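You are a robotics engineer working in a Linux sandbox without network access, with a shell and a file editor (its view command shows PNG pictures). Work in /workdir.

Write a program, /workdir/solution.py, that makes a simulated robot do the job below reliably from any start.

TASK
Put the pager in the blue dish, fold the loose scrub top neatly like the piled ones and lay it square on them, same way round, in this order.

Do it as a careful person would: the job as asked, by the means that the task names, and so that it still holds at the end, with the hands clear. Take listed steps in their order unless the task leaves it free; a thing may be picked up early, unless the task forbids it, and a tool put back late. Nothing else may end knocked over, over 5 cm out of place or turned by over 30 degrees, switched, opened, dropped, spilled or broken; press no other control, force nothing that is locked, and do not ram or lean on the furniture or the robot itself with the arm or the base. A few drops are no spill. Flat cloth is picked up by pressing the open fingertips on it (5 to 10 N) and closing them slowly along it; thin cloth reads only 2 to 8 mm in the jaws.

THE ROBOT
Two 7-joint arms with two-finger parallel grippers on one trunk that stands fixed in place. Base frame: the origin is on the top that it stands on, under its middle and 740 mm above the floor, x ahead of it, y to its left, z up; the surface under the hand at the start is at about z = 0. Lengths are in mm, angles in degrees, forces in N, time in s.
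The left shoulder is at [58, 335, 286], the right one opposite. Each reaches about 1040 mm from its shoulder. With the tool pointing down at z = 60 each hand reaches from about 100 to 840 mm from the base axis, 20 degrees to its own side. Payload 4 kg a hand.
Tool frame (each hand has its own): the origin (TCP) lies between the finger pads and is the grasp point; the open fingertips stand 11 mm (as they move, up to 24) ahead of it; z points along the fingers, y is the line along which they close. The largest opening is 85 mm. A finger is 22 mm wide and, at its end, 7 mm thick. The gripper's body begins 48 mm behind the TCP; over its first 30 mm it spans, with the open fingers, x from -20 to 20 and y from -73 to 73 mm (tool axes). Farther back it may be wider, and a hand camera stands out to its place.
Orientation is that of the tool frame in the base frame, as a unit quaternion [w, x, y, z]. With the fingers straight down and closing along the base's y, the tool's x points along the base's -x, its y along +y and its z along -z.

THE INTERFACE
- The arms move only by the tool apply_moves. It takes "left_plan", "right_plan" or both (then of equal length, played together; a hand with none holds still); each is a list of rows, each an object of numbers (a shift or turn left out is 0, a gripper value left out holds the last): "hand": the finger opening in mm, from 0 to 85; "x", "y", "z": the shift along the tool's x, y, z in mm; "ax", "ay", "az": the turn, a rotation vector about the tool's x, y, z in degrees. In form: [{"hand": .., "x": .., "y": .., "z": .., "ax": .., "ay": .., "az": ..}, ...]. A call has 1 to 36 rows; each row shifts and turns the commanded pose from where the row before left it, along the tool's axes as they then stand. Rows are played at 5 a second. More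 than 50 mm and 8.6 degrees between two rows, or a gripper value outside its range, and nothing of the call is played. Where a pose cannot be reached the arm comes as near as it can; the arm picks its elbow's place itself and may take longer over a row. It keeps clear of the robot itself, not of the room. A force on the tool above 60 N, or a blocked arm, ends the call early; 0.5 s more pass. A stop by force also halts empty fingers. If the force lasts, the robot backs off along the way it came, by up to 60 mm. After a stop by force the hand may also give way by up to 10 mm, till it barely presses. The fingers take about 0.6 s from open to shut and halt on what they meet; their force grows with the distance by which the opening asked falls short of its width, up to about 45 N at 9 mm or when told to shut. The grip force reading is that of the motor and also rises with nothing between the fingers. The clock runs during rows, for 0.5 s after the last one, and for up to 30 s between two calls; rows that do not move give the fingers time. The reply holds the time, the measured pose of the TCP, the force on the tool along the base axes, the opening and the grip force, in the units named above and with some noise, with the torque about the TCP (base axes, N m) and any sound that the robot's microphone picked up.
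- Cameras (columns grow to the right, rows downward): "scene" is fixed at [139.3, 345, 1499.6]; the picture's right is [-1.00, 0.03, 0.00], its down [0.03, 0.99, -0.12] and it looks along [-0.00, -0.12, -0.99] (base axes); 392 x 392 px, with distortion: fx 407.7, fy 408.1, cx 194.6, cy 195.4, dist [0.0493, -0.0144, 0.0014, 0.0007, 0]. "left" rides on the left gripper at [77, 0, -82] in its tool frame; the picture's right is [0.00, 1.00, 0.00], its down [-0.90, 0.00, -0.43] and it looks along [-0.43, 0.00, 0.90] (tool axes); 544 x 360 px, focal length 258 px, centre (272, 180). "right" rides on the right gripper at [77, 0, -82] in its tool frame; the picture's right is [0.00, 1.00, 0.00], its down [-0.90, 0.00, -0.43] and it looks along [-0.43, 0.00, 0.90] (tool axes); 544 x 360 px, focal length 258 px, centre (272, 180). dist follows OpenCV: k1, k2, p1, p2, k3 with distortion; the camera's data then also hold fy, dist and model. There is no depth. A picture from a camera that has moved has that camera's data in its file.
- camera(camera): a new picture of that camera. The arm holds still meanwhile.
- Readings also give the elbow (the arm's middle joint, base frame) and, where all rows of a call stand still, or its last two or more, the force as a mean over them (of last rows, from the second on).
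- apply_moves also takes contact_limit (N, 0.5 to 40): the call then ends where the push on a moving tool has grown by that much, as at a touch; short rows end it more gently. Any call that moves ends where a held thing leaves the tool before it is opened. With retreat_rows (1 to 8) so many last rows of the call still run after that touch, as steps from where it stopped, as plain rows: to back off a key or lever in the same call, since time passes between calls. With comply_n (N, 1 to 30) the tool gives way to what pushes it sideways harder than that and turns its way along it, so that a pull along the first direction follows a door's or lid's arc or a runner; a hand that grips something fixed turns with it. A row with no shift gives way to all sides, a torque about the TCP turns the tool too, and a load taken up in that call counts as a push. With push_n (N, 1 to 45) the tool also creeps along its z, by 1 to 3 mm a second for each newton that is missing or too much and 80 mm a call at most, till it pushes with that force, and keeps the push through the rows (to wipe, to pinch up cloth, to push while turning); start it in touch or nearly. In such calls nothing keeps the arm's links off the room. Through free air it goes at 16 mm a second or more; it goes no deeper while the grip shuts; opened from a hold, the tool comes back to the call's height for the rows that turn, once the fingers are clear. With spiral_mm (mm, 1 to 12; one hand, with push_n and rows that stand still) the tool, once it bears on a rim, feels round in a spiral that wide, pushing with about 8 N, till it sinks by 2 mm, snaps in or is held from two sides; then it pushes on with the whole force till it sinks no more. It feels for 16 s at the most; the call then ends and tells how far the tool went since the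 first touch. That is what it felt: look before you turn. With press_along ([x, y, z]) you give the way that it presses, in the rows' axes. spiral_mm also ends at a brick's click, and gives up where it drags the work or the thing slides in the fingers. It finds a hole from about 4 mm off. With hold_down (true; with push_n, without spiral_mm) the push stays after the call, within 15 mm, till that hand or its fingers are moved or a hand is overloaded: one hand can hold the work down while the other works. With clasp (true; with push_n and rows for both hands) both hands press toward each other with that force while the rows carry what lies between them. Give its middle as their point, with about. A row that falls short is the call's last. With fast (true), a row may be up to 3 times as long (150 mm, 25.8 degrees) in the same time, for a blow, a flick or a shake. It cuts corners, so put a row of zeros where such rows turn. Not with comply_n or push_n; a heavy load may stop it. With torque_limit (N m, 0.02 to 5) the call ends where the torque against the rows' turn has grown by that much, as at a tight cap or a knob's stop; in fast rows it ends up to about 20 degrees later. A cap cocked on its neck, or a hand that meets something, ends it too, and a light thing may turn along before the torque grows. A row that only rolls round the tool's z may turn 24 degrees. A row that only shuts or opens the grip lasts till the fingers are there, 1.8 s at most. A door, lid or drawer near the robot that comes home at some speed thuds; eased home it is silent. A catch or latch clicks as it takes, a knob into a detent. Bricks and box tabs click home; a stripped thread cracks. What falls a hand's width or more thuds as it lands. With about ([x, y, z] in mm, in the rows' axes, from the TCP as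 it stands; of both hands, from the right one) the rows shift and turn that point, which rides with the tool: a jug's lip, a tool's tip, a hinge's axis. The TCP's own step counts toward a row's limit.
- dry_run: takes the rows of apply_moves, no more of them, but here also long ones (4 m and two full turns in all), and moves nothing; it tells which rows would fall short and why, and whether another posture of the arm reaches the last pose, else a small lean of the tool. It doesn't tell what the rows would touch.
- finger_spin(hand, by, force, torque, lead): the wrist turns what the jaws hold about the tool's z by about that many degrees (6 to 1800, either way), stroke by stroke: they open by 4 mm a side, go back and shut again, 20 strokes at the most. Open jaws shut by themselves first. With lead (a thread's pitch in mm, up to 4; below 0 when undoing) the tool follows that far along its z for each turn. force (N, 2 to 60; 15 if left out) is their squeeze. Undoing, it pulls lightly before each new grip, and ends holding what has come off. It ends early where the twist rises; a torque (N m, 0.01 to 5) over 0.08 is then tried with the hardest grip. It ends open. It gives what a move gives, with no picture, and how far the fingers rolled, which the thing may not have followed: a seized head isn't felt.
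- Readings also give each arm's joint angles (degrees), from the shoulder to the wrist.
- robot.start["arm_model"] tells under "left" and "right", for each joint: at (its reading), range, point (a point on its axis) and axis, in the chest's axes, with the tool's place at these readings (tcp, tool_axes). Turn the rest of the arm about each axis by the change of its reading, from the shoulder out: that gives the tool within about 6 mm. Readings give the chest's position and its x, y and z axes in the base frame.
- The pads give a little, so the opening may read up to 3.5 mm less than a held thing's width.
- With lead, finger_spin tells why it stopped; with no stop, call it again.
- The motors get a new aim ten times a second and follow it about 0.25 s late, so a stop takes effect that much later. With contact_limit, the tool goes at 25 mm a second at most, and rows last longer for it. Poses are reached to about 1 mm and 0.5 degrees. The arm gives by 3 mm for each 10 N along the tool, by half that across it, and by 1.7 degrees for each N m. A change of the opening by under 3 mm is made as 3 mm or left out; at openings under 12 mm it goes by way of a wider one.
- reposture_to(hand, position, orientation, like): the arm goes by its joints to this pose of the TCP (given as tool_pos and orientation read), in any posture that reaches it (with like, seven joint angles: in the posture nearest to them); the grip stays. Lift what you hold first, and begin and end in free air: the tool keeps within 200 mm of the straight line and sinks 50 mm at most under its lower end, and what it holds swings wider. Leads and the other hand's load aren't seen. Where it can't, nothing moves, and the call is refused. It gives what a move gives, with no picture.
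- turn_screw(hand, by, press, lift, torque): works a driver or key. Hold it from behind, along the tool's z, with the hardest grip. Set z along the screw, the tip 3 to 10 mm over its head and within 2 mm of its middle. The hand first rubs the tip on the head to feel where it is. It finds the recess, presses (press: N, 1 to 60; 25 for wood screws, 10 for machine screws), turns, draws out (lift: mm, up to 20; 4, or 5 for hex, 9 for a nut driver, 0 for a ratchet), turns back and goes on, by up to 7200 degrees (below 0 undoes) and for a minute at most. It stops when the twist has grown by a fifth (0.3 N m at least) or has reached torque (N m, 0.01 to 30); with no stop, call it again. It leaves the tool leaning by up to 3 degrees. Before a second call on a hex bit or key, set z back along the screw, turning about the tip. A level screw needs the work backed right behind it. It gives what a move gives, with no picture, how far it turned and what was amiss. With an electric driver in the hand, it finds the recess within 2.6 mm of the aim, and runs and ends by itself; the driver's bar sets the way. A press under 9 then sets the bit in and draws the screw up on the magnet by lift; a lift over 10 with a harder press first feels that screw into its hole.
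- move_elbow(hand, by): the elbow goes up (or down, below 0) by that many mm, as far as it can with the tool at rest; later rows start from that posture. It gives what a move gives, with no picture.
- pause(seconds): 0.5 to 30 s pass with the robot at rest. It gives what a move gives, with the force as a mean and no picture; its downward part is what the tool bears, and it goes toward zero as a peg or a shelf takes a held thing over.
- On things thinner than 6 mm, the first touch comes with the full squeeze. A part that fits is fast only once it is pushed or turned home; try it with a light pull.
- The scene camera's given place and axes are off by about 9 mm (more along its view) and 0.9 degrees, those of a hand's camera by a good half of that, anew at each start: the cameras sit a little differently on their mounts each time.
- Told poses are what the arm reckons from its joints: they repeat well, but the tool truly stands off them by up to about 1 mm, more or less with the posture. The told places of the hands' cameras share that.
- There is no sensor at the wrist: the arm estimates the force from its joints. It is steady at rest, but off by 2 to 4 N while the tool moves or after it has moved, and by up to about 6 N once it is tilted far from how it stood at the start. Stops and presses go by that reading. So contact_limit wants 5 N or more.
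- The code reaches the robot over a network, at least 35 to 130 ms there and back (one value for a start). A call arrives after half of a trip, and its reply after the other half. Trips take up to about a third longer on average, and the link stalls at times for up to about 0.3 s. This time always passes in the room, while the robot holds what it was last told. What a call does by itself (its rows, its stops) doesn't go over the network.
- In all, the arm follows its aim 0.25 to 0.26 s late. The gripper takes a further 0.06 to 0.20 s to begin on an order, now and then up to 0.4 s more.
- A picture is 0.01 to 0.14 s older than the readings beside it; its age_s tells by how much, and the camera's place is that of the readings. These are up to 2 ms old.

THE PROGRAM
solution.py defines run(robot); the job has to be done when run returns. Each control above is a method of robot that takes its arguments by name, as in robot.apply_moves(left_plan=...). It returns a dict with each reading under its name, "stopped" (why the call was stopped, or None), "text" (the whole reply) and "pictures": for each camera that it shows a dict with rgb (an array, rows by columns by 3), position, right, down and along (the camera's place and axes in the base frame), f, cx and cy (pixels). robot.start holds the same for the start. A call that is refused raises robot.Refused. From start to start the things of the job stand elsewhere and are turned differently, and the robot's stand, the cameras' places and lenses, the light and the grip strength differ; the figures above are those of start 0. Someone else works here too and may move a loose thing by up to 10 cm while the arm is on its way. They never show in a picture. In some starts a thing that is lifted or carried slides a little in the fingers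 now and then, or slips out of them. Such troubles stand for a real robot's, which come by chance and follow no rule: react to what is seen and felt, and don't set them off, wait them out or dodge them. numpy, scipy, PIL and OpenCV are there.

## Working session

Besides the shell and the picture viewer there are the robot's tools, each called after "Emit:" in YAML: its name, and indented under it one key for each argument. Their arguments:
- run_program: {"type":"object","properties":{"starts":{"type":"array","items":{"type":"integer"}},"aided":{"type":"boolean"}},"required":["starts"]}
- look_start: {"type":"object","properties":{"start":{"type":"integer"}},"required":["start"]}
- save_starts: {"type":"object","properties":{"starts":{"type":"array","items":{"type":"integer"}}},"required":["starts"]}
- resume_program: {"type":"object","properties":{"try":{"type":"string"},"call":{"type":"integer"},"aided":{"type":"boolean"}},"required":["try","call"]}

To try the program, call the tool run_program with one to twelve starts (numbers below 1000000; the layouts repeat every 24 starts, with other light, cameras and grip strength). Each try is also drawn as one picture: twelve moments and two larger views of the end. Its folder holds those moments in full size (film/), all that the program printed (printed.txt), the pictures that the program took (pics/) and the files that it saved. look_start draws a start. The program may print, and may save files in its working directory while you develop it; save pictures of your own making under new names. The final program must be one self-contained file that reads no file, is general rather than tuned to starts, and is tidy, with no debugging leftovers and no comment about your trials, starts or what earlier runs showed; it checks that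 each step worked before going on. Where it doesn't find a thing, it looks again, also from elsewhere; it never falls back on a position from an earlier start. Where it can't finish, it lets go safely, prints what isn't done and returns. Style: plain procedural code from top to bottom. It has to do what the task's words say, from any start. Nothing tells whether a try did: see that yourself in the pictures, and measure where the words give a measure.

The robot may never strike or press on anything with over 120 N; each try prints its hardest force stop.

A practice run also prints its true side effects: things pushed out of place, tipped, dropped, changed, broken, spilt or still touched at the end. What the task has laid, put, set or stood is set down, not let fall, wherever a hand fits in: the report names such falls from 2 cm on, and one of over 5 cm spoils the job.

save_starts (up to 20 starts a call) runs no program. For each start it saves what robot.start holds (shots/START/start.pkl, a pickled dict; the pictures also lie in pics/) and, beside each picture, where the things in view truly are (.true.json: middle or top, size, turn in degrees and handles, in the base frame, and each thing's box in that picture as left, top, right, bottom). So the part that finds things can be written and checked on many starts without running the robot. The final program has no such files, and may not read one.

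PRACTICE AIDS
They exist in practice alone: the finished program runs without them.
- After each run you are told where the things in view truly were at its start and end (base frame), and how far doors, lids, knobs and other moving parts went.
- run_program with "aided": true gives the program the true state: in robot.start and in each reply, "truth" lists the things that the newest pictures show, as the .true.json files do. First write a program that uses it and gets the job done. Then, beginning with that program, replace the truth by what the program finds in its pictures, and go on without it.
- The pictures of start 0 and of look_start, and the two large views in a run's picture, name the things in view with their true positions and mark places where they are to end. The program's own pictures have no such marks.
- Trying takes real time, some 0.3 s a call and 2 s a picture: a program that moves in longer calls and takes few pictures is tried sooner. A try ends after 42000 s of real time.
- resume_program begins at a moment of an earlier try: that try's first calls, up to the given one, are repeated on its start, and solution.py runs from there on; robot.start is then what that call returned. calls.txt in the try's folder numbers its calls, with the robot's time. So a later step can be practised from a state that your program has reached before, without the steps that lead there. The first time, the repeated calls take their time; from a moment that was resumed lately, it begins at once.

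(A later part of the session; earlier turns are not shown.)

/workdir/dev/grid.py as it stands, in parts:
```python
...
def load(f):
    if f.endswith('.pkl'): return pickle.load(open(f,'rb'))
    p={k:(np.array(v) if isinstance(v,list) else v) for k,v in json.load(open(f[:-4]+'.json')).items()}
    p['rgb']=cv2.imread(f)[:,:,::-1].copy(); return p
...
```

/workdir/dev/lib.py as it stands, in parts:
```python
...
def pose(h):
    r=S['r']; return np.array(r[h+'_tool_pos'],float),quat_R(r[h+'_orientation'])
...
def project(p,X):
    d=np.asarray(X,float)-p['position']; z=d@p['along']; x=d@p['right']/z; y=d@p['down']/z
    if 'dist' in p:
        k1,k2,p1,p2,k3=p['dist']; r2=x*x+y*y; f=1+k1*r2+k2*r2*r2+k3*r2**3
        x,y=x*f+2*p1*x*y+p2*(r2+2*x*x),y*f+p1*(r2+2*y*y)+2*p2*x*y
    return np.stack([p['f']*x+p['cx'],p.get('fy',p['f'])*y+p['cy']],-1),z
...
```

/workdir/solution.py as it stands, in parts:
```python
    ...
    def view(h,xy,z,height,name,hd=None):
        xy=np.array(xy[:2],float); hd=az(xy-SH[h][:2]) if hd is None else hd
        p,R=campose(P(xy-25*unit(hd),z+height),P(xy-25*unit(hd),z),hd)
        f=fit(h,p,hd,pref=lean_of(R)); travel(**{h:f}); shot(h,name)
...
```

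View /workdir/dev/t.png

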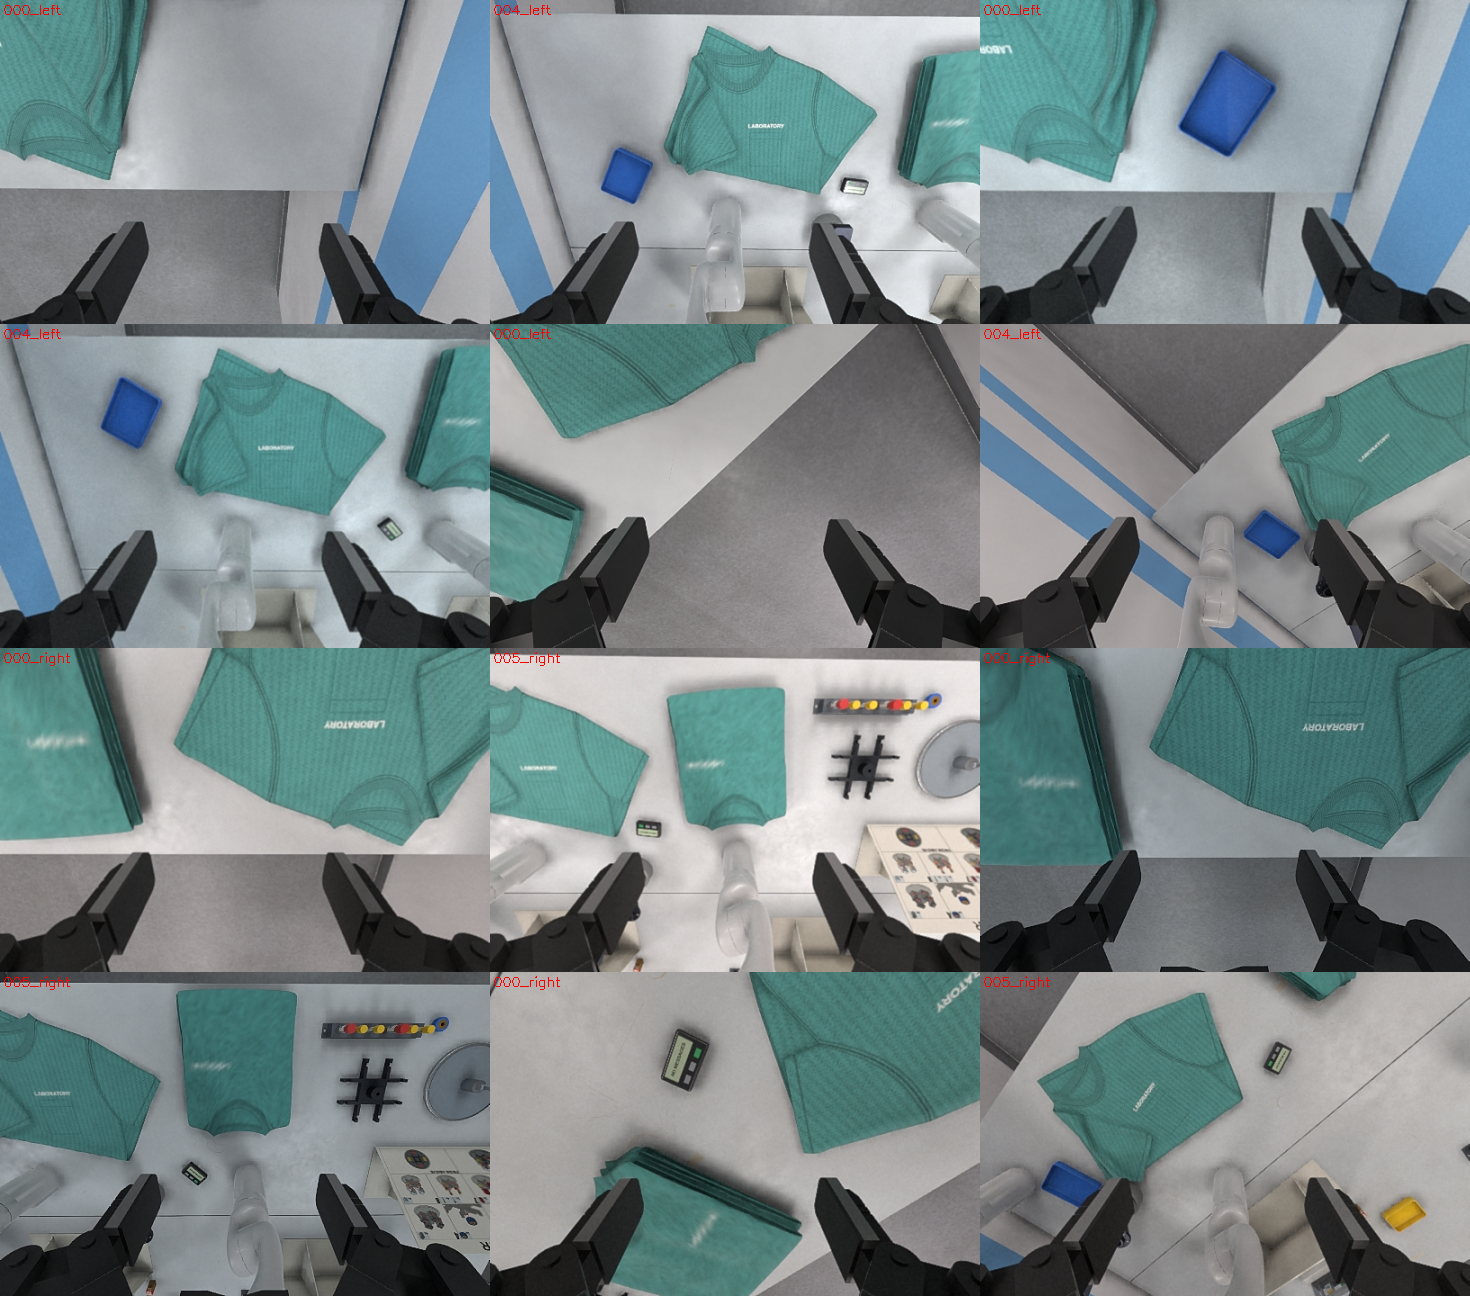

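```bash
mkdir -p /workdir/src; cd /workdir/src; cat > a_head.py <<'EOF'
"""Put the pager in the blue dish, then fold the loose scrub top and lay it on the pile.

The top is spread face up, turned over with one side folded, folded on the other side and
across, and laid on the pile face up. Every step starts from a new picture.
Lengths are in mm, angles in degrees. A frame is (origin xy, azimuth of its x axis).
"""
import cv2
import numpy as np
from scipy.spatial.transform import Rotation

HANDS = ("left", "right")
SHOULDER = {"left": np.array([58.0, 335.0, 286.0]), "right": np.array([58.0, -335.0, 286.0])}
UPPER_ARM, FOREARM, HAND = 420.0, 314.0, 309.0
CAMERA_AHEAD, CAMERA_BACK, CAMERA_PITCH = 77.0, 82.0, 25.5

PAGER_SIZE, PAGER_HEIGHT = (72.0, 46.0), 20.0
DISH_SIZE, DISH_HEIGHT = (150.0, 110.0), 25.0
PILE_SIZE, PIECE_HEIGHT = (372.0, 286.0), 20.0

# The top's cut: x runs from the middle of the neck away from the hem, y to the left of that.
NECKLINE = [(0, 0), (3, 35), (10, 60), (20, 76), (2, 91), (-41, 208), (-126, 364)]
COLLAR_TIP, HEM, HALF_BODY = 20.0, -665.0, 248.0
LETTERING = (-181.0, -75.5)

state = {}


class Trouble(Exception):
    """A step did not work out."""


# ---------------------------------------------------------------- geometry

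def unit(angle):
    return np.array([np.cos(np.radians(angle)), np.sin(np.radians(angle))])


def azimuth(vector):
    return float(np.degrees(np.arctan2(vector[1], vector[0])))


def wrap(angle, period=360.0):
    return (angle + period / 2) % period - period / 2


def norm(vector):
    return float(np.linalg.norm(vector))


def xyz(xy, z):
    return np.array([xy[0], xy[1], z], float)


def axes_of(frame):
    return np.array([unit(frame[1]), unit(frame[1] + 90)])


def to_base(frame, points):
    return frame[0] + np.asarray(points, float) @ axes_of(frame)


def to_local(frame, points):
    return (np.asarray(points, float) - frame[0]) @ axes_of(frame).T


def rectangle(size):
    x, y = size[0] / 2, size[1] / 2
    return [(x, -y), (x, y), (-x, y), (-x, -y), (x, -y)]


def shoulder_x(y):
    """Where the top's upper edge is, at y from its middle."""
    return float(np.interp(abs(y), [p[1] for p in NECKLINE], [p[0] for p in NECKLINE]))


def neck_outline(right, left):
    """The top's upper edge from y = right to y = left."""
    ys = sorted({right, left} | {s * y for _, y in NECKLINE for s in (-1, 1) if right < s * y < left})
    return [(shoulder_x(y), y) for y in ys]


EOF
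cat > c_vision.py <<'EOF'
# ---------------------------------------------------------------- pictures

def project(picture, points):
    """Pixels of base points; those behind the camera fall outside the picture."""
    ray = points - picture["position"]
    depth = np.maximum(ray @ picture["along"], 1e-3)
    return np.stack([picture["cx"] + picture["f"] * (ray @ picture["right"]) / depth,
                     picture["cy"] + picture["f"] * (ray @ picture["down"]) / depth], -1)


def sample(picture, image, xy, z):
    """An image's values at places on the plane at height z; nan where it shows nothing."""
    pixels = project(picture, np.concatenate([xy, np.full(xy.shape[:-1] + (1,), float(z))], -1))
    pixels = np.clip(pixels, -10, 5000).astype(np.float32)
    return cv2.remap(image, pixels[..., 0], pixels[..., 1], cv2.INTER_LINEAR, borderValue=np.nan)


def finger_edges(side, opening):
    """Points on the outline of an open fingertip, in the tool frame, and the same stepped outward."""
    inner, tip = side * opening / 2, 11.0
    edges = [((11, inner + side * 1.5, tip), (11, inner + side * 6, tip), (0.8, 0, 0.6)),
             ((9, inner, tip), (-9, inner, tip), (0, -side, 0)),
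             ((-11, inner, tip - 3), (-11, inner, tip - 25), (0, -side, 0))]
    points = np.vstack([np.linspace(a, b, 10) for a, b, _ in edges])
    return points, points + np.repeat([step for _, _, step in edges], 10, axis=0)


def mount_error(picture, pose, opening):
    """Shift (in the camera's axes) and roll that put the open fingertips where the picture has them."""
    light = np.log(cv2.GaussianBlur(picture["rgb"].astype(np.float32).mean(2), (0, 0), 0.8) + 10)
    shifts = np.stack(np.meshgrid(*[np.arange(-20, 20.1, 0.5)] * 2), -1).reshape(-1, 2)
    rows, found = [], []
    for side in (-1, 1):
        points, stepped = (pose[0] + p @ pose[1].T for p in finger_edges(side, opening))
        pixels = project(picture, points)
        outward = project(picture, stepped) - pixels
        along = np.roll(pixels, -1, 0) - pixels
        along[9::10] = along[8::10]
        across = along[:, ::-1] * [1, -1] / np.linalg.norm(along, axis=1)[:, None]
        across *= 1.5 * np.sign((across * outward).sum(1))[:, None]
        contrast = 0
        for sign in (1, -1):
            at = (pixels + sign * across + shifts[:, None]).astype(np.float32)
            contrast = contrast + sign * cv2.remap(light, at[..., 0], at[..., 1], cv2.INTER_LINEAR)
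        score = np.minimum(contrast.reshape(-1, 3, 10).mean(2), 1.2).sum(1)
        if score.max() < 1.0:
            return None
        u, v = (pixels[10] - [picture["cx"], picture["cy"]]) / picture["f"]
        depth = (points[10] - picture["position"]) @ picture["along"]
        rows += [[-1 / depth, 0, u / depth, v], [0, -1 / depth, v / depth, -u]]
        found += list(shifts[score.argmax()] / picture["f"])
    return np.linalg.solve(rows, found)


def prepare(picture, pose, opening, error):
    """The picture with its camera corrected, and maps of cloth, dish and dark things (nan: hidden)."""
    picture = dict(picture)
    right, down, along = picture["right"], picture["down"], picture["along"]
    picture["position"] = picture["position"] + error[0] * right + error[1] * down + error[2] * along
    picture["right"], picture["down"] = right + error[3] * down, down - error[3] * right
    rgb = cv2.GaussianBlur(picture["rgb"].astype(np.float32), (0, 0), 0.7) + 2
    plain = rgb[rgb.max(2) < 1.3 * rgb.min(2)]
    if len(plain) > 2000:
        light = plain.mean(1)
        white = np.median(plain[light >= np.percentile(light, 70)], 0)
    else:
        white = np.full(3, 2 * np.median(rgb))
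    rgb = rgb / white
    red, green, blue = rgb[..., 0], rgb[..., 1], rgb[..., 2]
    cloth = np.minimum(((green - red) / (green + red) - 0.12) * 8, (1.17 - blue / green) * 5)
    cloth = np.where(rgb.max(2) < 0.09, -1, cloth)
    dish = np.minimum(blue / red - 1.9, (blue / green - 1.45) * 2)
    dark = np.minimum((0.38 - rgb.mean(2)) * 4, -np.maximum(cloth, dish) * 2)
    tips = project(picture, pose[0] + np.array([[13, -opening / 2, 26 - opening / 6],
                                                [-11, -opening / 2, 26 - opening / 6],
                                                [-11, opening / 2, 26 - opening / 6]]) @ pose[1].T)
    rows, columns = np.mgrid[:rgb.shape[0], :rgb.shape[1]]
    between = (columns > tips[1, 0] + 5) & (columns < tips[2, 0] - 5) & (rows < rgb.shape[0] - 25)
    hidden = (rows > tips[0, 1] - 3) & ~between
    for name, image in (("cloth", cloth), ("dish", dish), ("dark", dark)):
        picture[name] = np.where(hidden, np.nan, np.clip(image, -1, 1)).astype(np.float32)
    picture["light"] = np.where(hidden, np.nan, rgb.mean(2)).astype(np.float32)
    return picture


def plan_view(pictures, name, middle, reach, z, step):
    """A map of the named kind on the plane at height z, and the place of each of its cells."""
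    span = np.arange(-reach, reach, step)
    cells = np.asarray(middle) + np.stack(np.meshgrid(span, span, indexing="ij"), -1)
    return np.fmax.reduce([sample(p, p[name], cells, z) for p in pictures]), cells


def patches(pictures, name, middle, reach, z, step=2.0, close=6.0):
    """Connected patches of the named kind, holes filled, largest first."""
    values, cells = plan_view(pictures, name, middle, reach, z, step)
    kernel = np.ones((2 * round(close / step / 2) + 1,) * 2, np.uint8)
    mask = cv2.morphologyEx((values > 0).astype(np.uint8), cv2.MORPH_CLOSE, kernel)
    found = []
    for contour in cv2.findContours(mask, cv2.RETR_EXTERNAL, cv2.CHAIN_APPROX_NONE)[0]:
        area = cv2.contourArea(contour) * step ** 2
        if area > 500:
            border = cells[contour[:, 0, 1], contour[:, 0, 0]]
            centre, size, angle = cv2.minAreaRect(border.astype(np.float32))
            found.append({"frame": (np.array(centre), angle if size[0] > size[1] else angle + 90),
                          "size": np.array([max(size), min(size)]) + step, "area": area, "border": border})
    return sorted(found, key=lambda patch: -patch["area"])


def stations(lines, spacing=6.0):
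    """Points along counter-clockwise outlines, with their outward normals."""
    points, normals = [], []
    for line in lines:
        for a, b in zip(np.array(line[:-1], float), np.array(line[1:], float)):
            count = max(1, round(norm(b - a) / spacing))
            points += [a + (b - a) * (k + 0.5) / count for k in range(count)]
            normals += [unit(azimuth(b - a) - 90)] * count
    return np.array(points), np.array(normals)


def edge_gaps(picture, name, points, normals, z, reach):
    """How far along each normal the nearest outer edge lies, and which points are in view."""
    steps = np.arange(-reach - 4, reach + 4.1, 1.0)
    values = sample(picture, picture[name], points[:, None] + steps[:, None] * normals[:, None], z)
    leaves = (values[:, :-7] > 0) & (values[:, 3:-4] > 0) & (values[:, 4:-3] <= 0) & (values[:, 7:] <= 0)
    at = steps[3:-4] + 0.5
    nearest = np.where(leaves, abs(at), np.inf).argmin(1)
    return np.where(leaves.any(1), at[nearest], np.nan), np.isfinite(values[:, len(steps) // 2])


def align(picture, name, lines, frame, z, reach=40, slack=4.0):
    """Moves a frame till its outlines lie on the picture's edges. Also gives the share that does."""
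    local, local_normals = stations(lines)
    for scale in np.geomspace(reach, slack, 8):
        points, normals = to_base(frame, local), local_normals @ axes_of(frame)
        gaps, _ = edge_gaps(picture, name, points, normals, z, min(reach, round(2 * scale)))
        pivot, seen = points.mean(0), np.isfinite(gaps)
        arms = points - pivot
        rows = np.column_stack([normals, (arms[:, 0] * normals[:, 1] - arms[:, 1] * normals[:, 0]) / 100])[seen]
        weighted = rows / (1 + (gaps[seen, None] / scale * 2) ** 2)
        move = np.linalg.solve(weighted.T @ rows + 0.3 * np.eye(3), weighted.T @ gaps[seen])
        turn = np.degrees(move[2] / 100)
        frame = (to_base((pivot + move[:2], turn), frame[0] - pivot), frame[1] + turn)
    gaps, in_view = edge_gaps(picture, name, to_base(frame, local), local_normals @ axes_of(frame), z, reach)
    return frame, (abs(gaps) < slack).sum() / max(in_view.sum(), 0.4 * len(local))


def edge_offset(picture, frame, a, b, z=6, reach=40):
    """How far the cloth's edge lies outside the line from a to b (cloth on its left); None if unseen."""
    local, normals = stations([[a, b]], 4.0)
    gaps, _ = edge_gaps(picture, "cloth", to_base(frame, local), normals @ axes_of(frame), z, reach)
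    return float(np.nanmedian(gaps)) if np.isfinite(gaps).sum() >= max(2, len(gaps) / 4) else None


def lettering(picture, middle, reach, z):
    """Middle and direction of the white lettering on the cloth, or None."""
    values, cells = plan_view([picture], "cloth", middle, reach, z, 1.5)
    light, _ = plan_view([picture], "light", middle, reach, z, 1.5)
    cloth = (values > 0).astype(np.uint8)
    if not cloth.any():
        return None
    inside = cv2.erode(cv2.morphologyEx(cloth, cv2.MORPH_CLOSE, np.ones((21, 21), np.uint8)), np.ones((7, 7), np.uint8))
    letters = ((inside > 0) & (values < 0.6) & (light > 1.22 * np.median(light[cloth > 0]))).astype(np.uint8)
    count, labels = cv2.connectedComponents(cv2.dilate(letters, np.ones((7, 7), np.uint8)))
    best = None
    for label in range(1, count):
        points = cells[(labels == label) & (letters > 0)]
        if len(points) > 60:
            spread, directions = np.linalg.eigh(np.cov(points.T))
            if 18 < np.sqrt(spread[1]) < 40 and np.sqrt(spread[0]) < 9 and (best is None or len(points) > best[0]):
                best = len(points), points.mean(0), azimuth(directions[:, 1])
    return best and best[1:]


EOF
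cd /workdir; cat > dev/off.py <<'EOF'
"""offline helpers: load saved pictures through the program's own vision"""
import sys,json,glob,pickle,numpy as np,cv2,os
np.set_printoptions(precision=1,suppress=True,linewidth=200)
for f in sorted(glob.glob('/workdir/src/[a-y]_*.py')): exec(compile(open(f).read(),f,'exec'))
TC=np.array([[0,1,0],[-.9026,0,-.4305],[-.4305,0,.9026]]).T
def raw(f):
    if f.endswith('.pkl'): return pickle.load(open(f,'rb'))
    p={k:(np.array(v) if isinstance(v,list) else v) for k,v in json.load(open(f[:-4]+'.json')).items()}
    p['rgb']=cv2.imread(f)[:,:,::-1].copy(); return p
def cam_axes(p): return np.stack([p['right'],p['down'],p['along']],1)
def mount(start,hand):
    p=start['pictures'][hand]; q=start[hand+'_orientation']; R=Rotation.from_quat([*q[1:],q[0]]).as_matrix()
    return R.T@(p['position']-np.array(start[hand+'_tool_pos'])),R.T@cam_axes(p)
def tool_of(p,m=(np.array([77,0,-82.]),TC)):
    R=cam_axes(p)@np.linalg.inv(m[1]); return p['position']-R@m[0],R
EOF
cat runs/021_start29/pics/004_left.json | cut -c1-600; python3 - <<'EOF'
exec(open('/workdir/dev/off.py').read())
E=[]
for s in range(24):
    st=pickle.load(open(f'/workdir/shots/{s}/start.pkl','rb'))
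    for h in HANDS:
        m=mount(st,h); p=st['pictures'][h]; e=mount_error(p,tool_of(p,m),st[h+'_width'])
        if s<6: print(s,h,m[0],m[1][:,2]*100,p['f'],e if e is None else e*[1,1,1,57.3])
        if e is not None: E.append(e*[1,1,1,57.3])
print(len(E),np.mean(E,0),np.std(E,0))
EOF
```

```text
{"position": [464.5, 311.2, 648.5], "right": [-0.0045, -1.0, 0.0019], "down": [-0.9314, 0.0048, 0.3638], "along": [-0.3638, -0.0001, -0.9315], "f": 257.5, "cx": 272.0, "cy": 180.0, "age_s": 0.128}
0 left [ 77.3   1.  -81.5] [-43.    0.   90.3] 257.5 [-3.9 -0.1 -1.2  0.7]
0 right [ 76.    0.  -81.9] [-43.    0.1  90.3] 257.5 [ 1.6 -2.8  5.8 -0.4]
1 left [ 75.    0.2 -81.8] [-43.2  -0.1  90.2] 257.5 [-0.9  0.8 -3.7 -0.4]
1 right [ 77.6  -1.3 -81.6] [-43.2  -0.1  90.2] 257.5 [ 3.  -4.2 -2.9 -2.4]
2 left [ 76.6   1.2 -81.7] [-43.2  -0.   90.2] 257.5 [ 1.7  5.3 -4.6 -0.3]
2 right [ 76.4  -0.6 -81.6] [-43.1  -0.   90.2] 257.5 [ 1.7 -4.7  3.5 -0.1]
3 left [ 77.5  -1.3 -81.9] [-43.   -0.   90.3] 257.5 [ 2.7  3.6 -1.8  0.9]
3 right [ 77.5   0.9 -81.6] [-43.    0.   90.3] 257.5 [ 1.   2.9 -5.   1.6]
4 left [ 76.4   1.6 -81.7] [-43.   -0.1  90.3] 257.5 [-4.3 -3.6  2.6  1.8]
4 right [ 76.3  -1.  -81.8] [-43.   -0.1  90.3] 257.5 [ 1.8 -2.2  1.2  0. ]
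5 left [ 76.4   0.8 -81.7] [-42.8  -0.2  90.4] 257.5 [ 3.   3.5  8.1 -0. ]
5 right [ 76.6  -1.1 -81.7] [-42.9  -0.1  90.3] 257.5 [ 0.8 -2.  -3.8 -1.5]
48 [-0.2 -0.5  1.4 -0.1] [3.  2.9 5.9 1.1]
```

```bash
cd /workdir; cat >> dev/off.py <<'EOF'
SURVEYS=[192,29,30,32,34,36,38,46,75,39,40,43]
def survey_pics(s,fix=True):
    out=[]
    for n in ('004_left','005_right'):
        p=raw(f'/workdir/runs/021_start{s}/pics/{n}.png'); pose=tool_of(p); e=mount_error(p,pose,85.2)
        q=prepare(p,pose,85.2,e if fix else np.zeros(4)); q['e']=e; q['pose']=pose; out.append(q)
    return out
def truth(s):
    D={}
    for f in glob.glob(f'/workdir/shots/{s%24}/pics/*.true.json'):
        T=json.load(open(f)); T=T if isinstance(T,list) else T.get('things',T)
        for t in T: D[t['name']+(str(int(t['centre'][2])) if t['name'].startswith('folded') else '')]=t
    return D
EOF
python3 - <<'EOF'
exec(open('/workdir/dev/off.py').read())
ims=[]
for s in SURVEYS:
    T=truth(s); line=f'{s}'
    for fix in (False,True):
        for p in survey_pics(s,fix):
            c=np.array(T['pager']['centre'][:2]); f,sh=align(p,'dark',[rectangle(PAGER_SIZE)],(c,T['pager']['yaw']+90),14,20)
            line+=f'  {f[0]-c} {sh:.1f}'
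            if fix and len(ims)<8:
                im=cv2.resize(p['rgb'][:,:,::-1],None,fx=3,fy=3,interpolation=cv2.INTER_CUBIC)
                for sd in(-1,1):
                    for u,v in project(p,p['pose'][0]+finger_edges(sd,85.2)[0]@p['pose'][1].T): cv2.circle(im,(int(u*3+1.5),int(v*3+1.5)),1,(0,0,255),-1)
                ims.append(np.hstack([im[630:930,420:660],im[630:930,980:1220]]))
        line+=' |'
    print(line,*[p['e']*[1,1,1,57.3] for p in survey_pics(s)])
cv2.imwrite('dev/t.png',np.vstack([np.hstack(ims[:3]),np.hstack(ims[3:6])]))
EOF
```

```text
192  [ 3.9 15.6] 0.2  [-9.5 -1.8] 0.4 |  [-6.6 17. ] 0.4  [-8.2 -5.6] 0.4 | [ 5.3 -7.   3.8 -1.5] [ 3.  -0.4  2.   0.1]
29  [ 0.9 22.3] 0.7  [-1.6  7.5] 0.6 |  [ 5. 19.] 0.7  [-9.3 10.1] 0.6 | [ 1.5  2.3 -0.6 -1.2] [-6.7  0.7  6.4 -1.3]
30  [-13.9  18.7] 0.4  [-12.6  -5.3] 0.5 |  [-14.4  21.5] 0.2  [-8.9 -9.2] 0.4 | [ 3.4 -3.8 11.1  0.9] [ 4.4 -4.6 -3.2 -0.3]
32  [0. 0.] 0.0  [-8.1 -7.4] 0.4 |  [0. 0.] 0.0  [-2.8  8.9] 0.5 | [-0.7 -5.7 -6.4 -1.9] [ 2.4  3.7  5.3 -0.1]Traceback (most recent call last):
  File "<stdin>", line 6, in <module>
  File "<string>", line 21, in survey_pics
  File "/workdir/src/c_vision.py", line 59, in prepare
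    picture["position"] = picture["position"] + error[0] * right + error[1] * down + error[2] * along
                                                ~~~~~^^^
TypeError: 'NoneType' object is not subscriptable
```

View /workdir/dev/t.png

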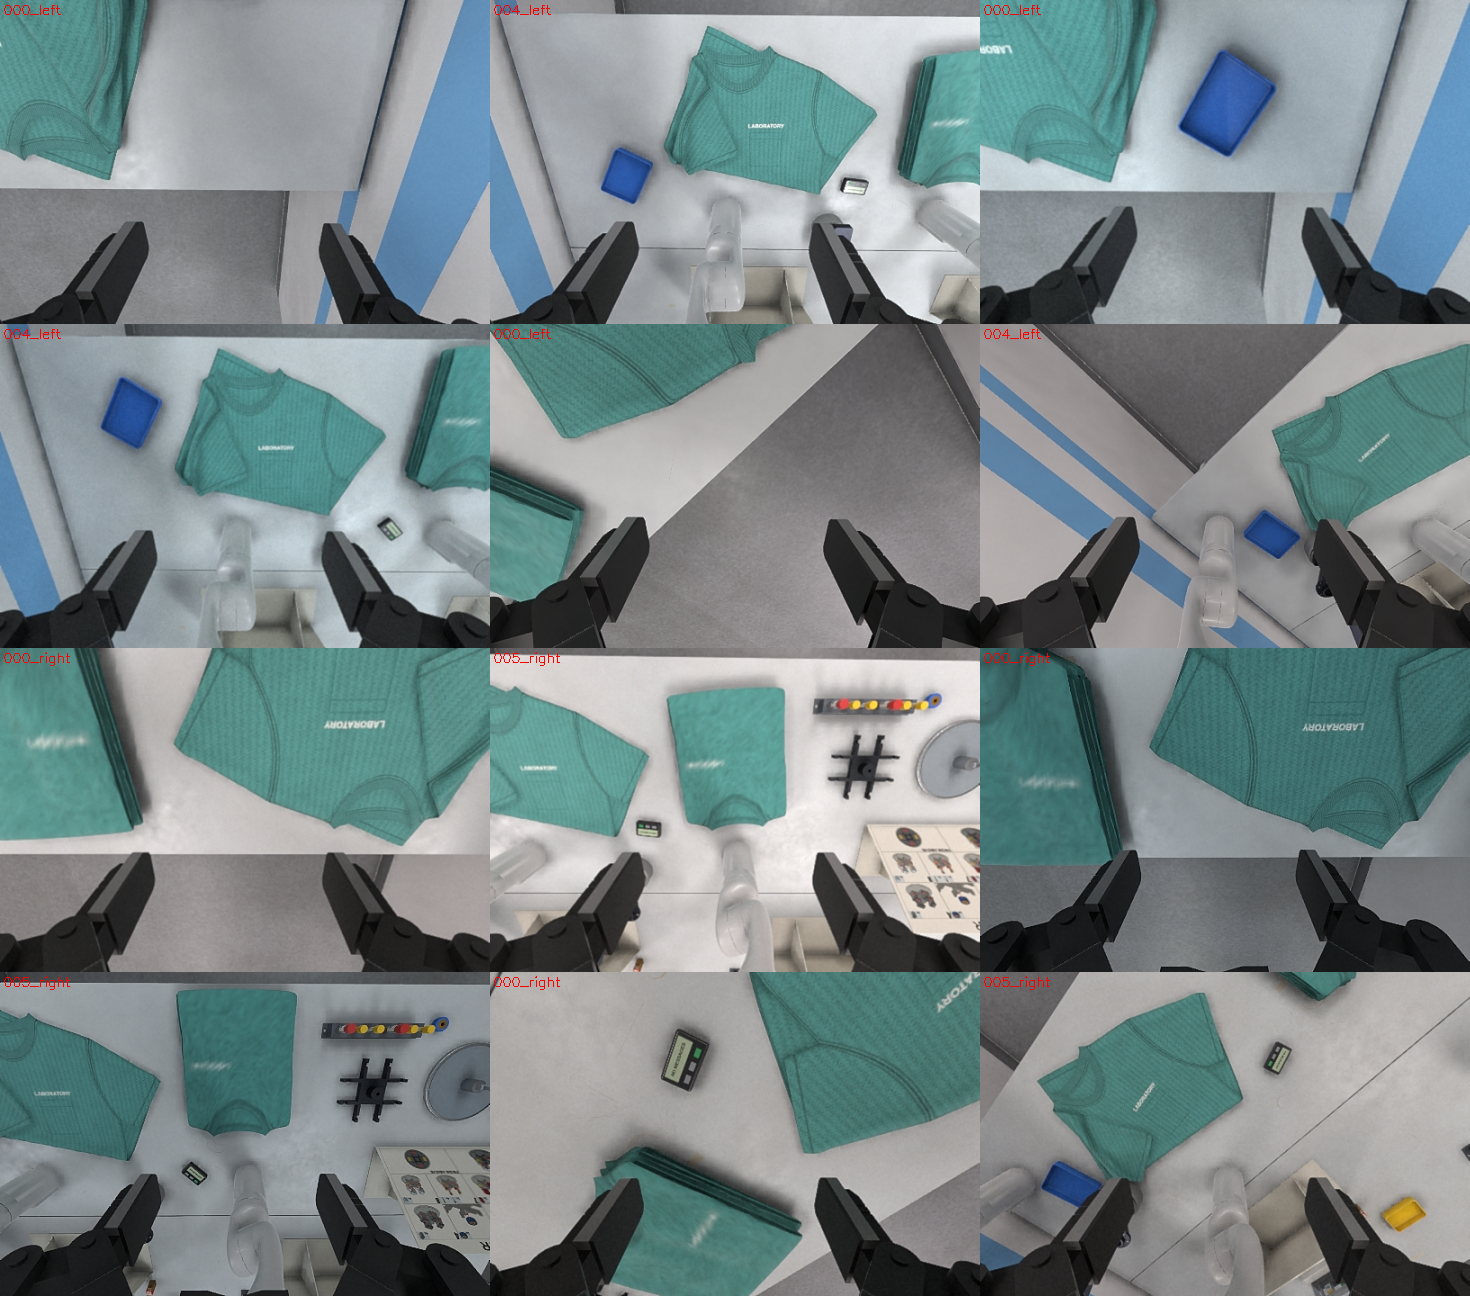

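```bash
cd /workdir; python3 - <<'EOF'
s=open('dev/off.py').read()
s=s.replace("e=mount_error(p,pose,85.2)\n","p0=raw(f'/workdir/runs/021_start{s}/pics/000{n[3:]}.png'); e=mount_error(p0,tool_of(p0),85.2); e2=mount_error(p,pose,85.2)\n").replace("q['e']=e;","q['e']=e; q['e2']=e2;")
open('dev/off.py','w').write(s)
EOF
python3 - <<'EOF'
exec(open('/workdir/dev/off.py').read())
ims=[];R={False:[],True:[]}
for s in SURVEYS:
    T=truth(s); line=f'{s}'; t=T['teal scrub top']; n=np.array(t['neck'][:2]); a=azimuth(np.array(t['own_corners'][2][:2])-n)-azimuth((-126,-364))
    for fix in (False,True):
        for p in survey_pics(s,fix)[:1]:
            f,sh=align(p,'cloth',[neck_outline(-360,-76)+[(10,-60)],[(-281,-290),(-126,-364)]][:1],(n,a),4,25)
            d=to_base(f,(-35,-190))-to_base((n,a),(-35,-190)); R[fix].append(d@axes_of((n,a)).T)
            line+=f'  {R[fix][-1]} {f[1]-a:.1f} {sh:.1f}'
            if fix and len(ims)<8:
                im=cv2.resize(p['rgb'][:,:,::-1],None,fx=3,fy=3,interpolation=cv2.INTER_CUBIC)
                for sd in(-1,1):
                    for u,v in project(p,p['pose'][0]+finger_edges(sd,85.2)[0]@p['pose'][1].T): cv2.circle(im,(int(u*3+1.5),int(v*3+1.5)),1,(0,0,255),-1)
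                ims.append(np.hstack([im[630:930,360:600],im[630:930,1030:1270]]))
        line+=' |'
    print(line,*[(None if p[k] is None else p[k]*[1,1,1,57.3]) for p in survey_pics(s) for k in('e','e2')])
for k in R: print(np.mean(R[k],0),np.std(R[k],0))
cv2.imwrite('dev/t.png',np.vstack([np.hstack(ims[:3]),np.hstack(ims[3:6])]))
EOF
```

```text
192  [-8.3 -2.4] -1.6 0.9 |  [ 0.7 -0.5] -0.5 0.9 | [ 5.3 -7.   3.8 -1.5] [ 5.3 -7.   3.8 -1.5] [ 3.1 -0.3  2.6 -0.1] [ 3.  -0.4  2.   0.1]
29  [ 8.4 -2. ] -1.1 0.9 |  [ 7.9 -4.6] -1.3 0.9 | [ 1.7  0.7 -1.5  0.1] [ 1.5  2.3 -0.6 -1.2] [-6.4  0.1  6.4 -0.6] [-6.7  0.7  6.4 -1.3]
30  [1.1 2.5] -0.9 0.9 |  [-0.6 -0.5] -1.2 0.9 | [ 3.1 -4.  11.4  0.3] [ 3.4 -3.8 11.1  0.9] [ 5.3 -4.2 -0.6 -0.4] [ 4.4 -4.6 -3.2 -0.3]
32  [-11.8  -3.4] -2.2 0.9 |  [0.4 2.4] -0.7 0.9 | [-0.7 -5.4 -6.4 -1.8] [-0.7 -5.7 -6.4 -1.9] [ 2.1  4.8  6.1 -1.6] [ 2.4  3.7  5.3 -0.1]Traceback (most recent call last):
  File "<stdin>", line 6, in <module>
  File "<string>", line 21, in survey_pics
  File "/workdir/src/c_vision.py", line 59, in prepare
    picture["position"] = picture["position"] + error[0] * right + error[1] * down + error[2] * along
                                                ~~~~~^^^
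TypeError: 'NoneType' object is not subscriptable
```

View /workdir/dev/t.png

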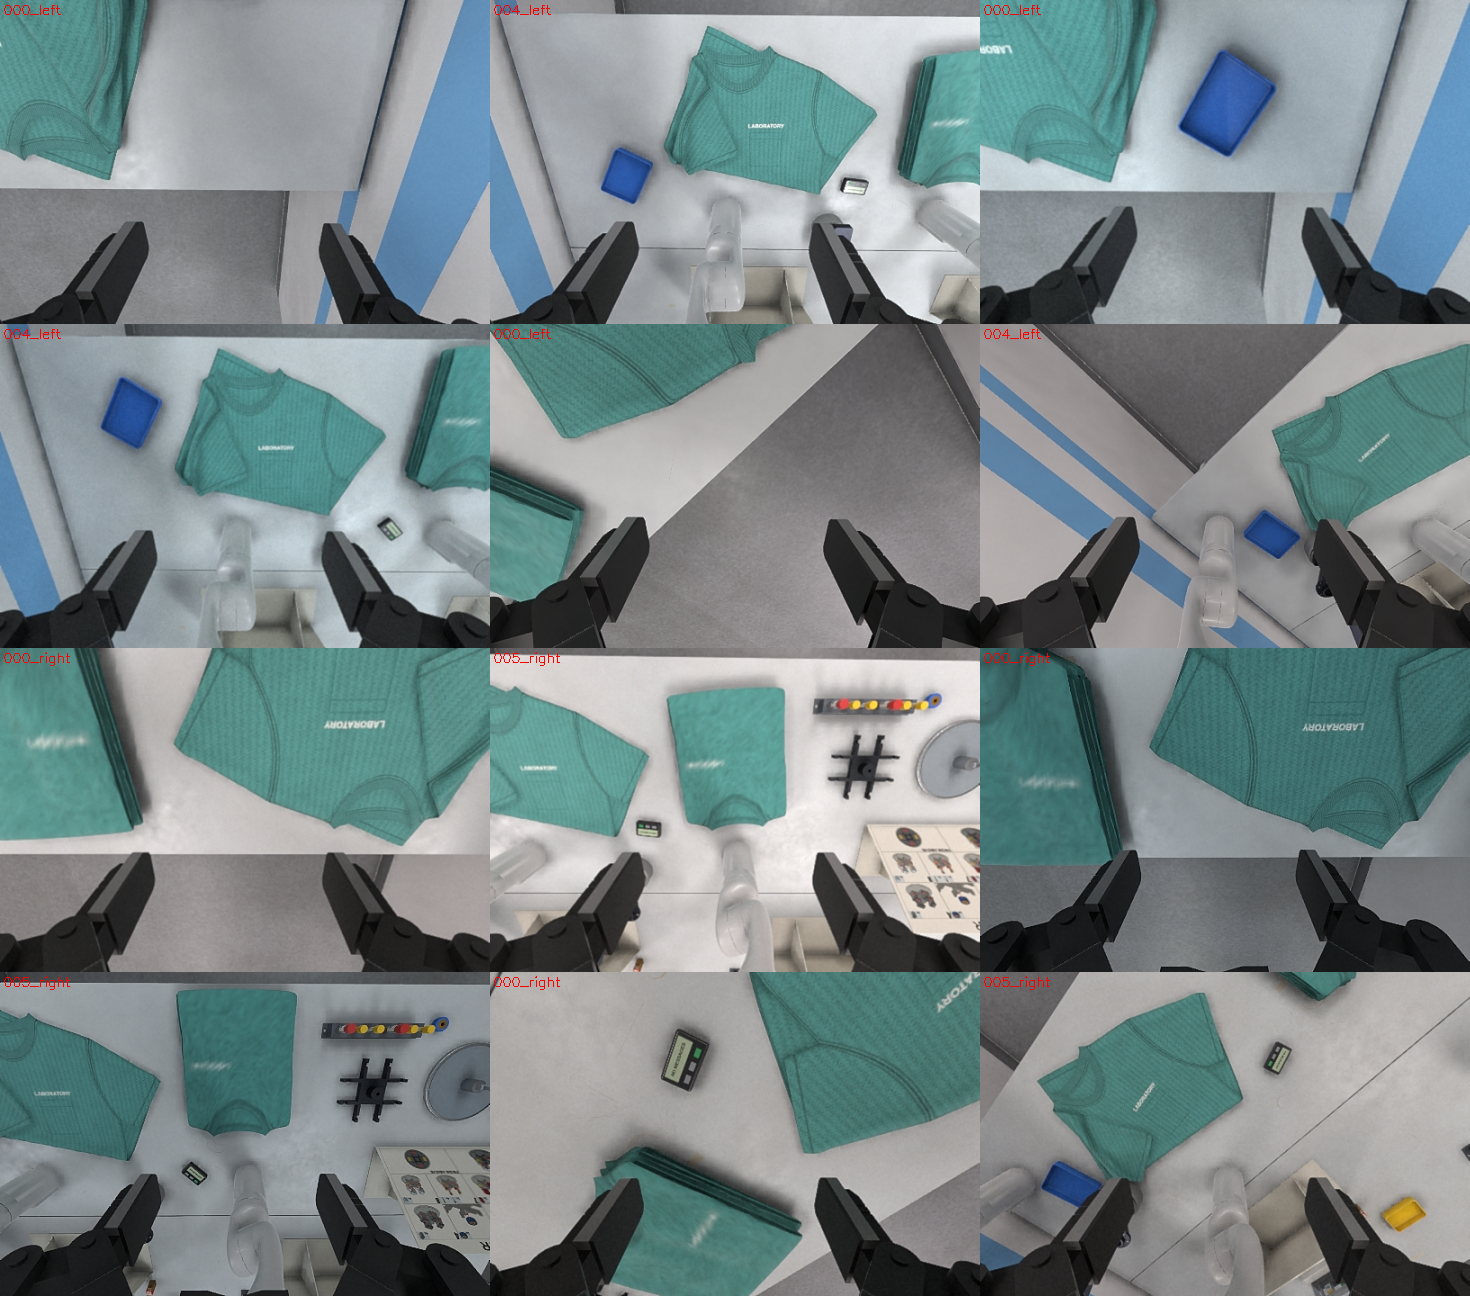

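```bash
cd /workdir; python3 - <<'EOF'
exec(open('/workdir/dev/off.py').read())
ims=[]
for s in (34,29,30):
  for n in ('left','right'):
    p=raw(f'/workdir/runs/021_start{s}/pics/000_{n}.png'); pose=tool_of(p); e=mount_error(p,pose,85.2); print(s,n,e,p['f'],p['rgb'].mean(),p.keys() if s==34 else '')
    if e is not None: p=prepare(p,pose,85.2,e)
    im=cv2.resize(np.clip(p['rgb'][:,:,::-1]*(170/np.percentile(p['rgb'],80)),0,255).astype('u1'),None,fx=3,fy=3,interpolation=cv2.INTER_CUBIC)
    for sd in(-1,1):
        for u,v in project(p,pose[0]+finger_edges(sd,85.2)[0]@pose[1].T): cv2.circle(im,(int(u*3+1.5),int(v*3+1.5)),1,(0,0,255),-1)
    ims.append(np.hstack([im[630:930,360:600],im[630:930,1030:1270]]))
cv2.imwrite('dev/t3.png',np.vstack([np.hstack(ims[:3]),np.hstack(ims[3:6])]))
EOF
```

```text
34 left None 257.5 109.20574959150326 dict_keys(['position', 'right', 'down', 'along', 'f', 'cx', 'cy', 'age_s', 'rgb'])
34 right [-0.1 -0.9  4.1 -0. ] 257.5 100.79879663671024 dict_keys(['position', 'right', 'down', 'along', 'f', 'cx', 'cy', 'age_s', 'rgb'])
29 left [ 1.7  0.7 -1.5  0. ] 257.5 116.3052253540305 
29 right [-6.4  0.1  6.4 -0. ] 257.5 136.51470588235293 
30 left [ 3.1 -4.  11.4  0. ] 257.5 106.13978928376906 
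30 right [ 5.3 -4.2 -0.6 -0. ] 257.5 110.27329963235294 
```

View /workdir/dev/t3.png

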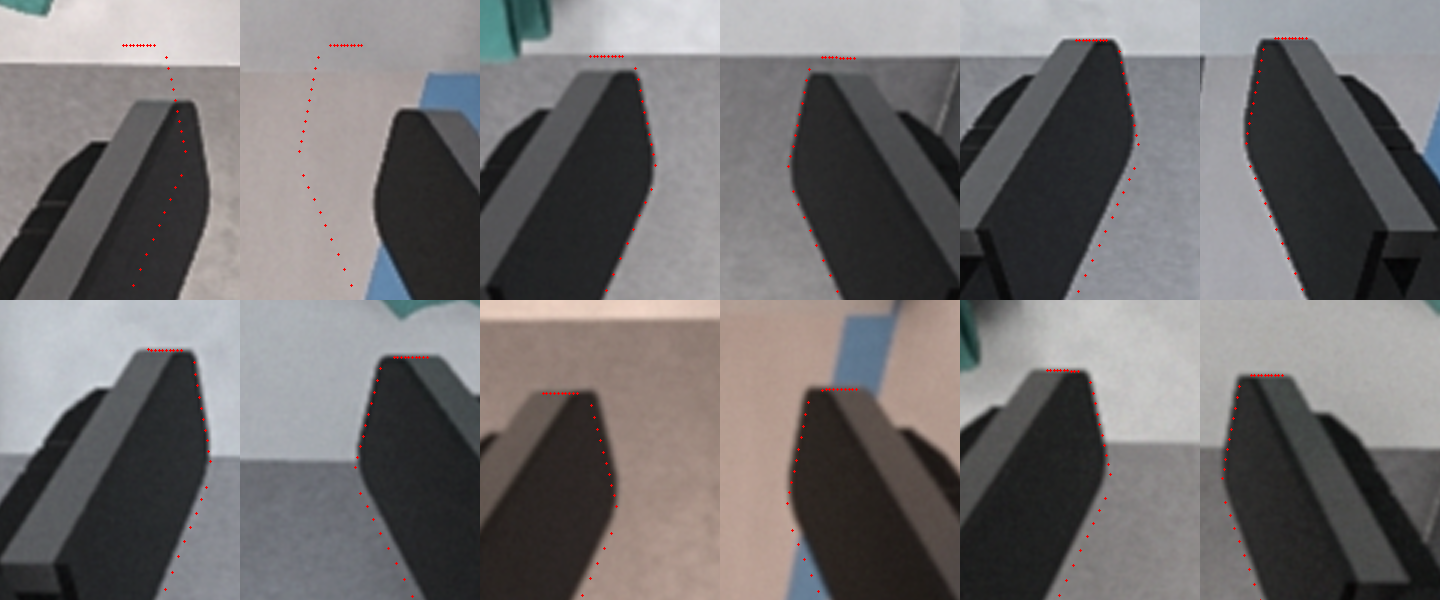

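```bash
cd /workdir; python3 - <<'EOF'
s=open('src/c_vision.py').read()
a=s.index('def finger_edges'); b=s.index('def prepare')
s=s[:a]+'''def finger_edges(side, opening):
    """Points on four edges of an open fingertip, in the tool frame, clockwise for the right one."""
    inner, outer, tip = side * opening / 2, side * (opening / 2 + 7.3), 11.0
    edges = [((11, outer, tip - 11), (11, outer, tip - 2)),
             ((11, outer - side, tip), (11, inner + 1.5 * side, tip)),
             ((9, inner, tip), (-8, inner, tip)),
             ((-10.5, inner, tip - 3), (-10.5, inner, tip - 22))]
    return np.array([np.linspace(a, b, 8) for a, b in edges])


def corrected(picture, error):
    """The picture with its camera shifted along its own axes and rolled."""
    right, down, along = picture["right"], picture["down"], picture["along"]
    return dict(picture, position=picture["position"] + error[0] * right + error[1] * down + error[2] * along,
                right=right + error[3] * down, down=down - error[3] * right)


def mount_error(picture, pose, opening):
    """The correction that puts the open fingertips where the picture has them; None if unclear."""
    light = np.log(cv2.GaussianBlur(picture["rgb"].astype(np.float32).mean(2), (0, 0), 0.8) + 10)
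    error = np.zeros(4)
    for search in (np.arange(-36, 36.1, 1.0), np.arange(-4, 4.1, 0.2)):
        shifts = np.stack(np.meshgrid(search, search), -1).reshape(-1, 2)
        camera, rows, found = corrected(picture, error), [], []
        for side in (-1, 1):
            points = pose[0] + finger_edges(side, opening) @ pose[1].T
            pixels = project(camera, points)
            along = pixels[:, -1:] - pixels[:, :1]
            across = 1.5 * side * along[..., ::-1] * [-1, 1] / np.linalg.norm(along, axis=2, keepdims=True)
            contrast = 0
            for sign in (1, -1):
                at = ((pixels + sign * across).reshape(-1, 2) + shifts[:, None]).astype(np.float32)
                contrast = contrast + sign * cv2.remap(light, at[..., 0], at[..., 1], cv2.INTER_LINEAR)
            score = np.sqrt(np.maximum(contrast.reshape(-1, 4, 8).mean(2), 0)).mean(1)
            if score.max() < 0.45:
                return None
            u, v = (pixels[2, 0] - [picture["cx"], picture["cy"]]) / picture["f"]
            depth = (points[2, 0] - camera["position"]) @ camera["along"]
            rows += [[-1 / depth, 0, u / depth, v], [0, -1 / depth, v / depth, -u]]
            found += list(shifts[score.argmax()] / picture["f"])
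        error = error + np.linalg.solve(rows, found)
    return error


'''+s[b:]
a=s.index('    picture = dict(picture)\n    right, down'); b=s.index('    rgb = cv2.GaussianBlur(picture["rgb"].astype(np.float32), (0, 0), 0.7)')
s=s[:a]+'    picture = corrected(picture, error)\n'+s[b:]
open('src/c_vision.py','w').write(s)
EOF
cat > dev/t_cal.py <<'EOF'
exec(open('/workdir/dev/off.py').read())
R={False:[],True:[]};E=[]
for s in SURVEYS:
    T=truth(s); line=f'{s}'; t=T['teal scrub top']; n=np.array(t['neck'][:2]); a=azimuth(np.array(t['own_corners'][2][:2])-n)-azimuth((-126,-364))
    for fix in (False,True):
        for p in survey_pics(s,fix)[:1]:
            f,sh=align(p,'cloth',[neck_outline(-360,-76)+[(10,-60)]],(n,a),4,25)
            d=to_base(f,(-35,-190))-to_base((n,a),(-35,-190)); R[fix].append([*d@axes_of((n,a)).T,f[1]-a])
            line+=f'  {np.array(R[fix][-1])} {sh:.1f}'
    E+=[p['e']*[1,1,1,57.3] for p in survey_pics(s)]
    print(line,*[(None if p[k] is None else p[k]*[1,1,1,57.3]) for p in survey_pics(s) for k in('e','e2')])
for k in R: print(np.mean(R[k],0),np.std(R[k],0))
print(np.mean(E,0),np.std(E,0))
EOF
python3 dev/t_cal.py
```

```text
192  [-8.3 -2.4 -1.6] 0.9  [-0.4 -3.5 -1.1] 0.9 [ 5.2 -8.3  4.  -0.7] [ 5.1 -8.1  4.5 -0.5] [ 3.3  0.   2.6 -0.1] [ 3.1 -0.1  2.5 -0.2]
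29  [ 8.4 -2.  -1.1] 0.9  [ 7.5 -4.9 -1.2] 0.9 [ 2.2  1.1 -1.2  0.1] [ 2.1  1.3 -1.1  0.1] [-6.3  0.5  6.9 -0.5] [-6.6  1.4  7.2 -1. ]
30  [ 1.1  2.5 -0.9] 0.9  [-0.2  1.2 -0.9] 0.9 [ 2.8 -3.3 11.3 -0.1] [ 3.6 -2.6 10.9  1.3] [ 5.5 -3.7  0.5 -0.5] [ 4.3 -5.1 -4.6  0. ]
32  [-11.8  -3.4  -2.2] 0.9  [ 2.3  1.7 -0.9] 0.9 [-0.9 -8.  -7.  -1.4] [-0.1 -6.7 -6.9 -0.6] [ 2.6  3.8  6.3 -0.2] [1.1 2.8 1.5 0.2]
34  [ -2.2 -18.4  -1.5] 0.9  [ 0.1 -7.  -1.1] 0.9 [-7.6 -5.7  9.6 -0.6] [-6.2 -7.5  4.5 -1.2] [ 0.4 -1.1  4.1 -0. ] [-0.4 -2.6  4.3 -0.3]
36  [  6.2 -11.   -0.4] 0.9  [ 4.1 -5.7 -1. ] 0.9 [-7.8 -2.1  5.   0.7] [-6.  -3.6 -1.1  0.5] [ 0.2 -5.3  3.5 -0.2] [-0.8 -4.   3.  -1.6]
38  [ 5.6 -0.1 -1.6] 0.9  [ 3.7  1.  -1.4] 0.9 [-0.4  2.9 -0.5 -0.2] [-0.4  2.8 -0.9 -0.3] [ 4.   0.6 -0.9  0.2] [ 3.9  0.6 -1.2  0.3]
46  [-1.5  1.2 -1.8] 0.9  [ 1.7  1.9 -1.2] 0.9 [ 2.5 -1.4  0.5 -0.7] [ 2.7 -1.5  0.8 -0.4] [ 3.7 -0.5 -7.3  0.3] [ 3.7 -0.6 -7.2 -0. ]
75  [ 3.5 -8.6 -1.2] 1.0  [ 5.6 -4.  -1.4] 0.9 [-0.8 -4.2 10.7  0.2] [ 0.5 -6.   5.8 -0.6] [1.4 1.7 5.5 0.2] [1.3 1.7 5.2 0.2]
39  [ 3.3 -3.5 -1. ] 1.0  [ 2.8 -1.6 -1.3] 0.9 [ 1.4 -3.3  9.3  0.2] [ 1.3 -2.1  9.5  0.3] [-2.4  1.5  4.9 -0.1] None
40  [  5.2 -11.1  -1.4] 0.9  [ 1.5 -4.9 -1.5] 0.9 [-0.5  4.9  5.8  0.1] [ 1.5  3.5 -0.7 -0.5] [ 1.4 -2.2  5.9 -0.4] [ 0.7 -1.7  5.3 -1.2]
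43  [  4.6 -13.1  -1.6] 1.0  [ 5.4 -5.8 -1.3] 1.0 [-1.   5.5  7.2 -0.4] [-1.5  2.9  4.4 -3.3] [ 3.  -0.4  5.   0.2] [ 4.2 -3.1  2.8  3.2]
[ 1.2 -5.8 -1.4] [5.9 6.2 0.5]
[ 2.8 -2.6 -1.2] [2.4 3.2 0.2]
[ 0.5 -1.1  3.8 -0.2] [3.5 3.6 4.8 0.4]
```

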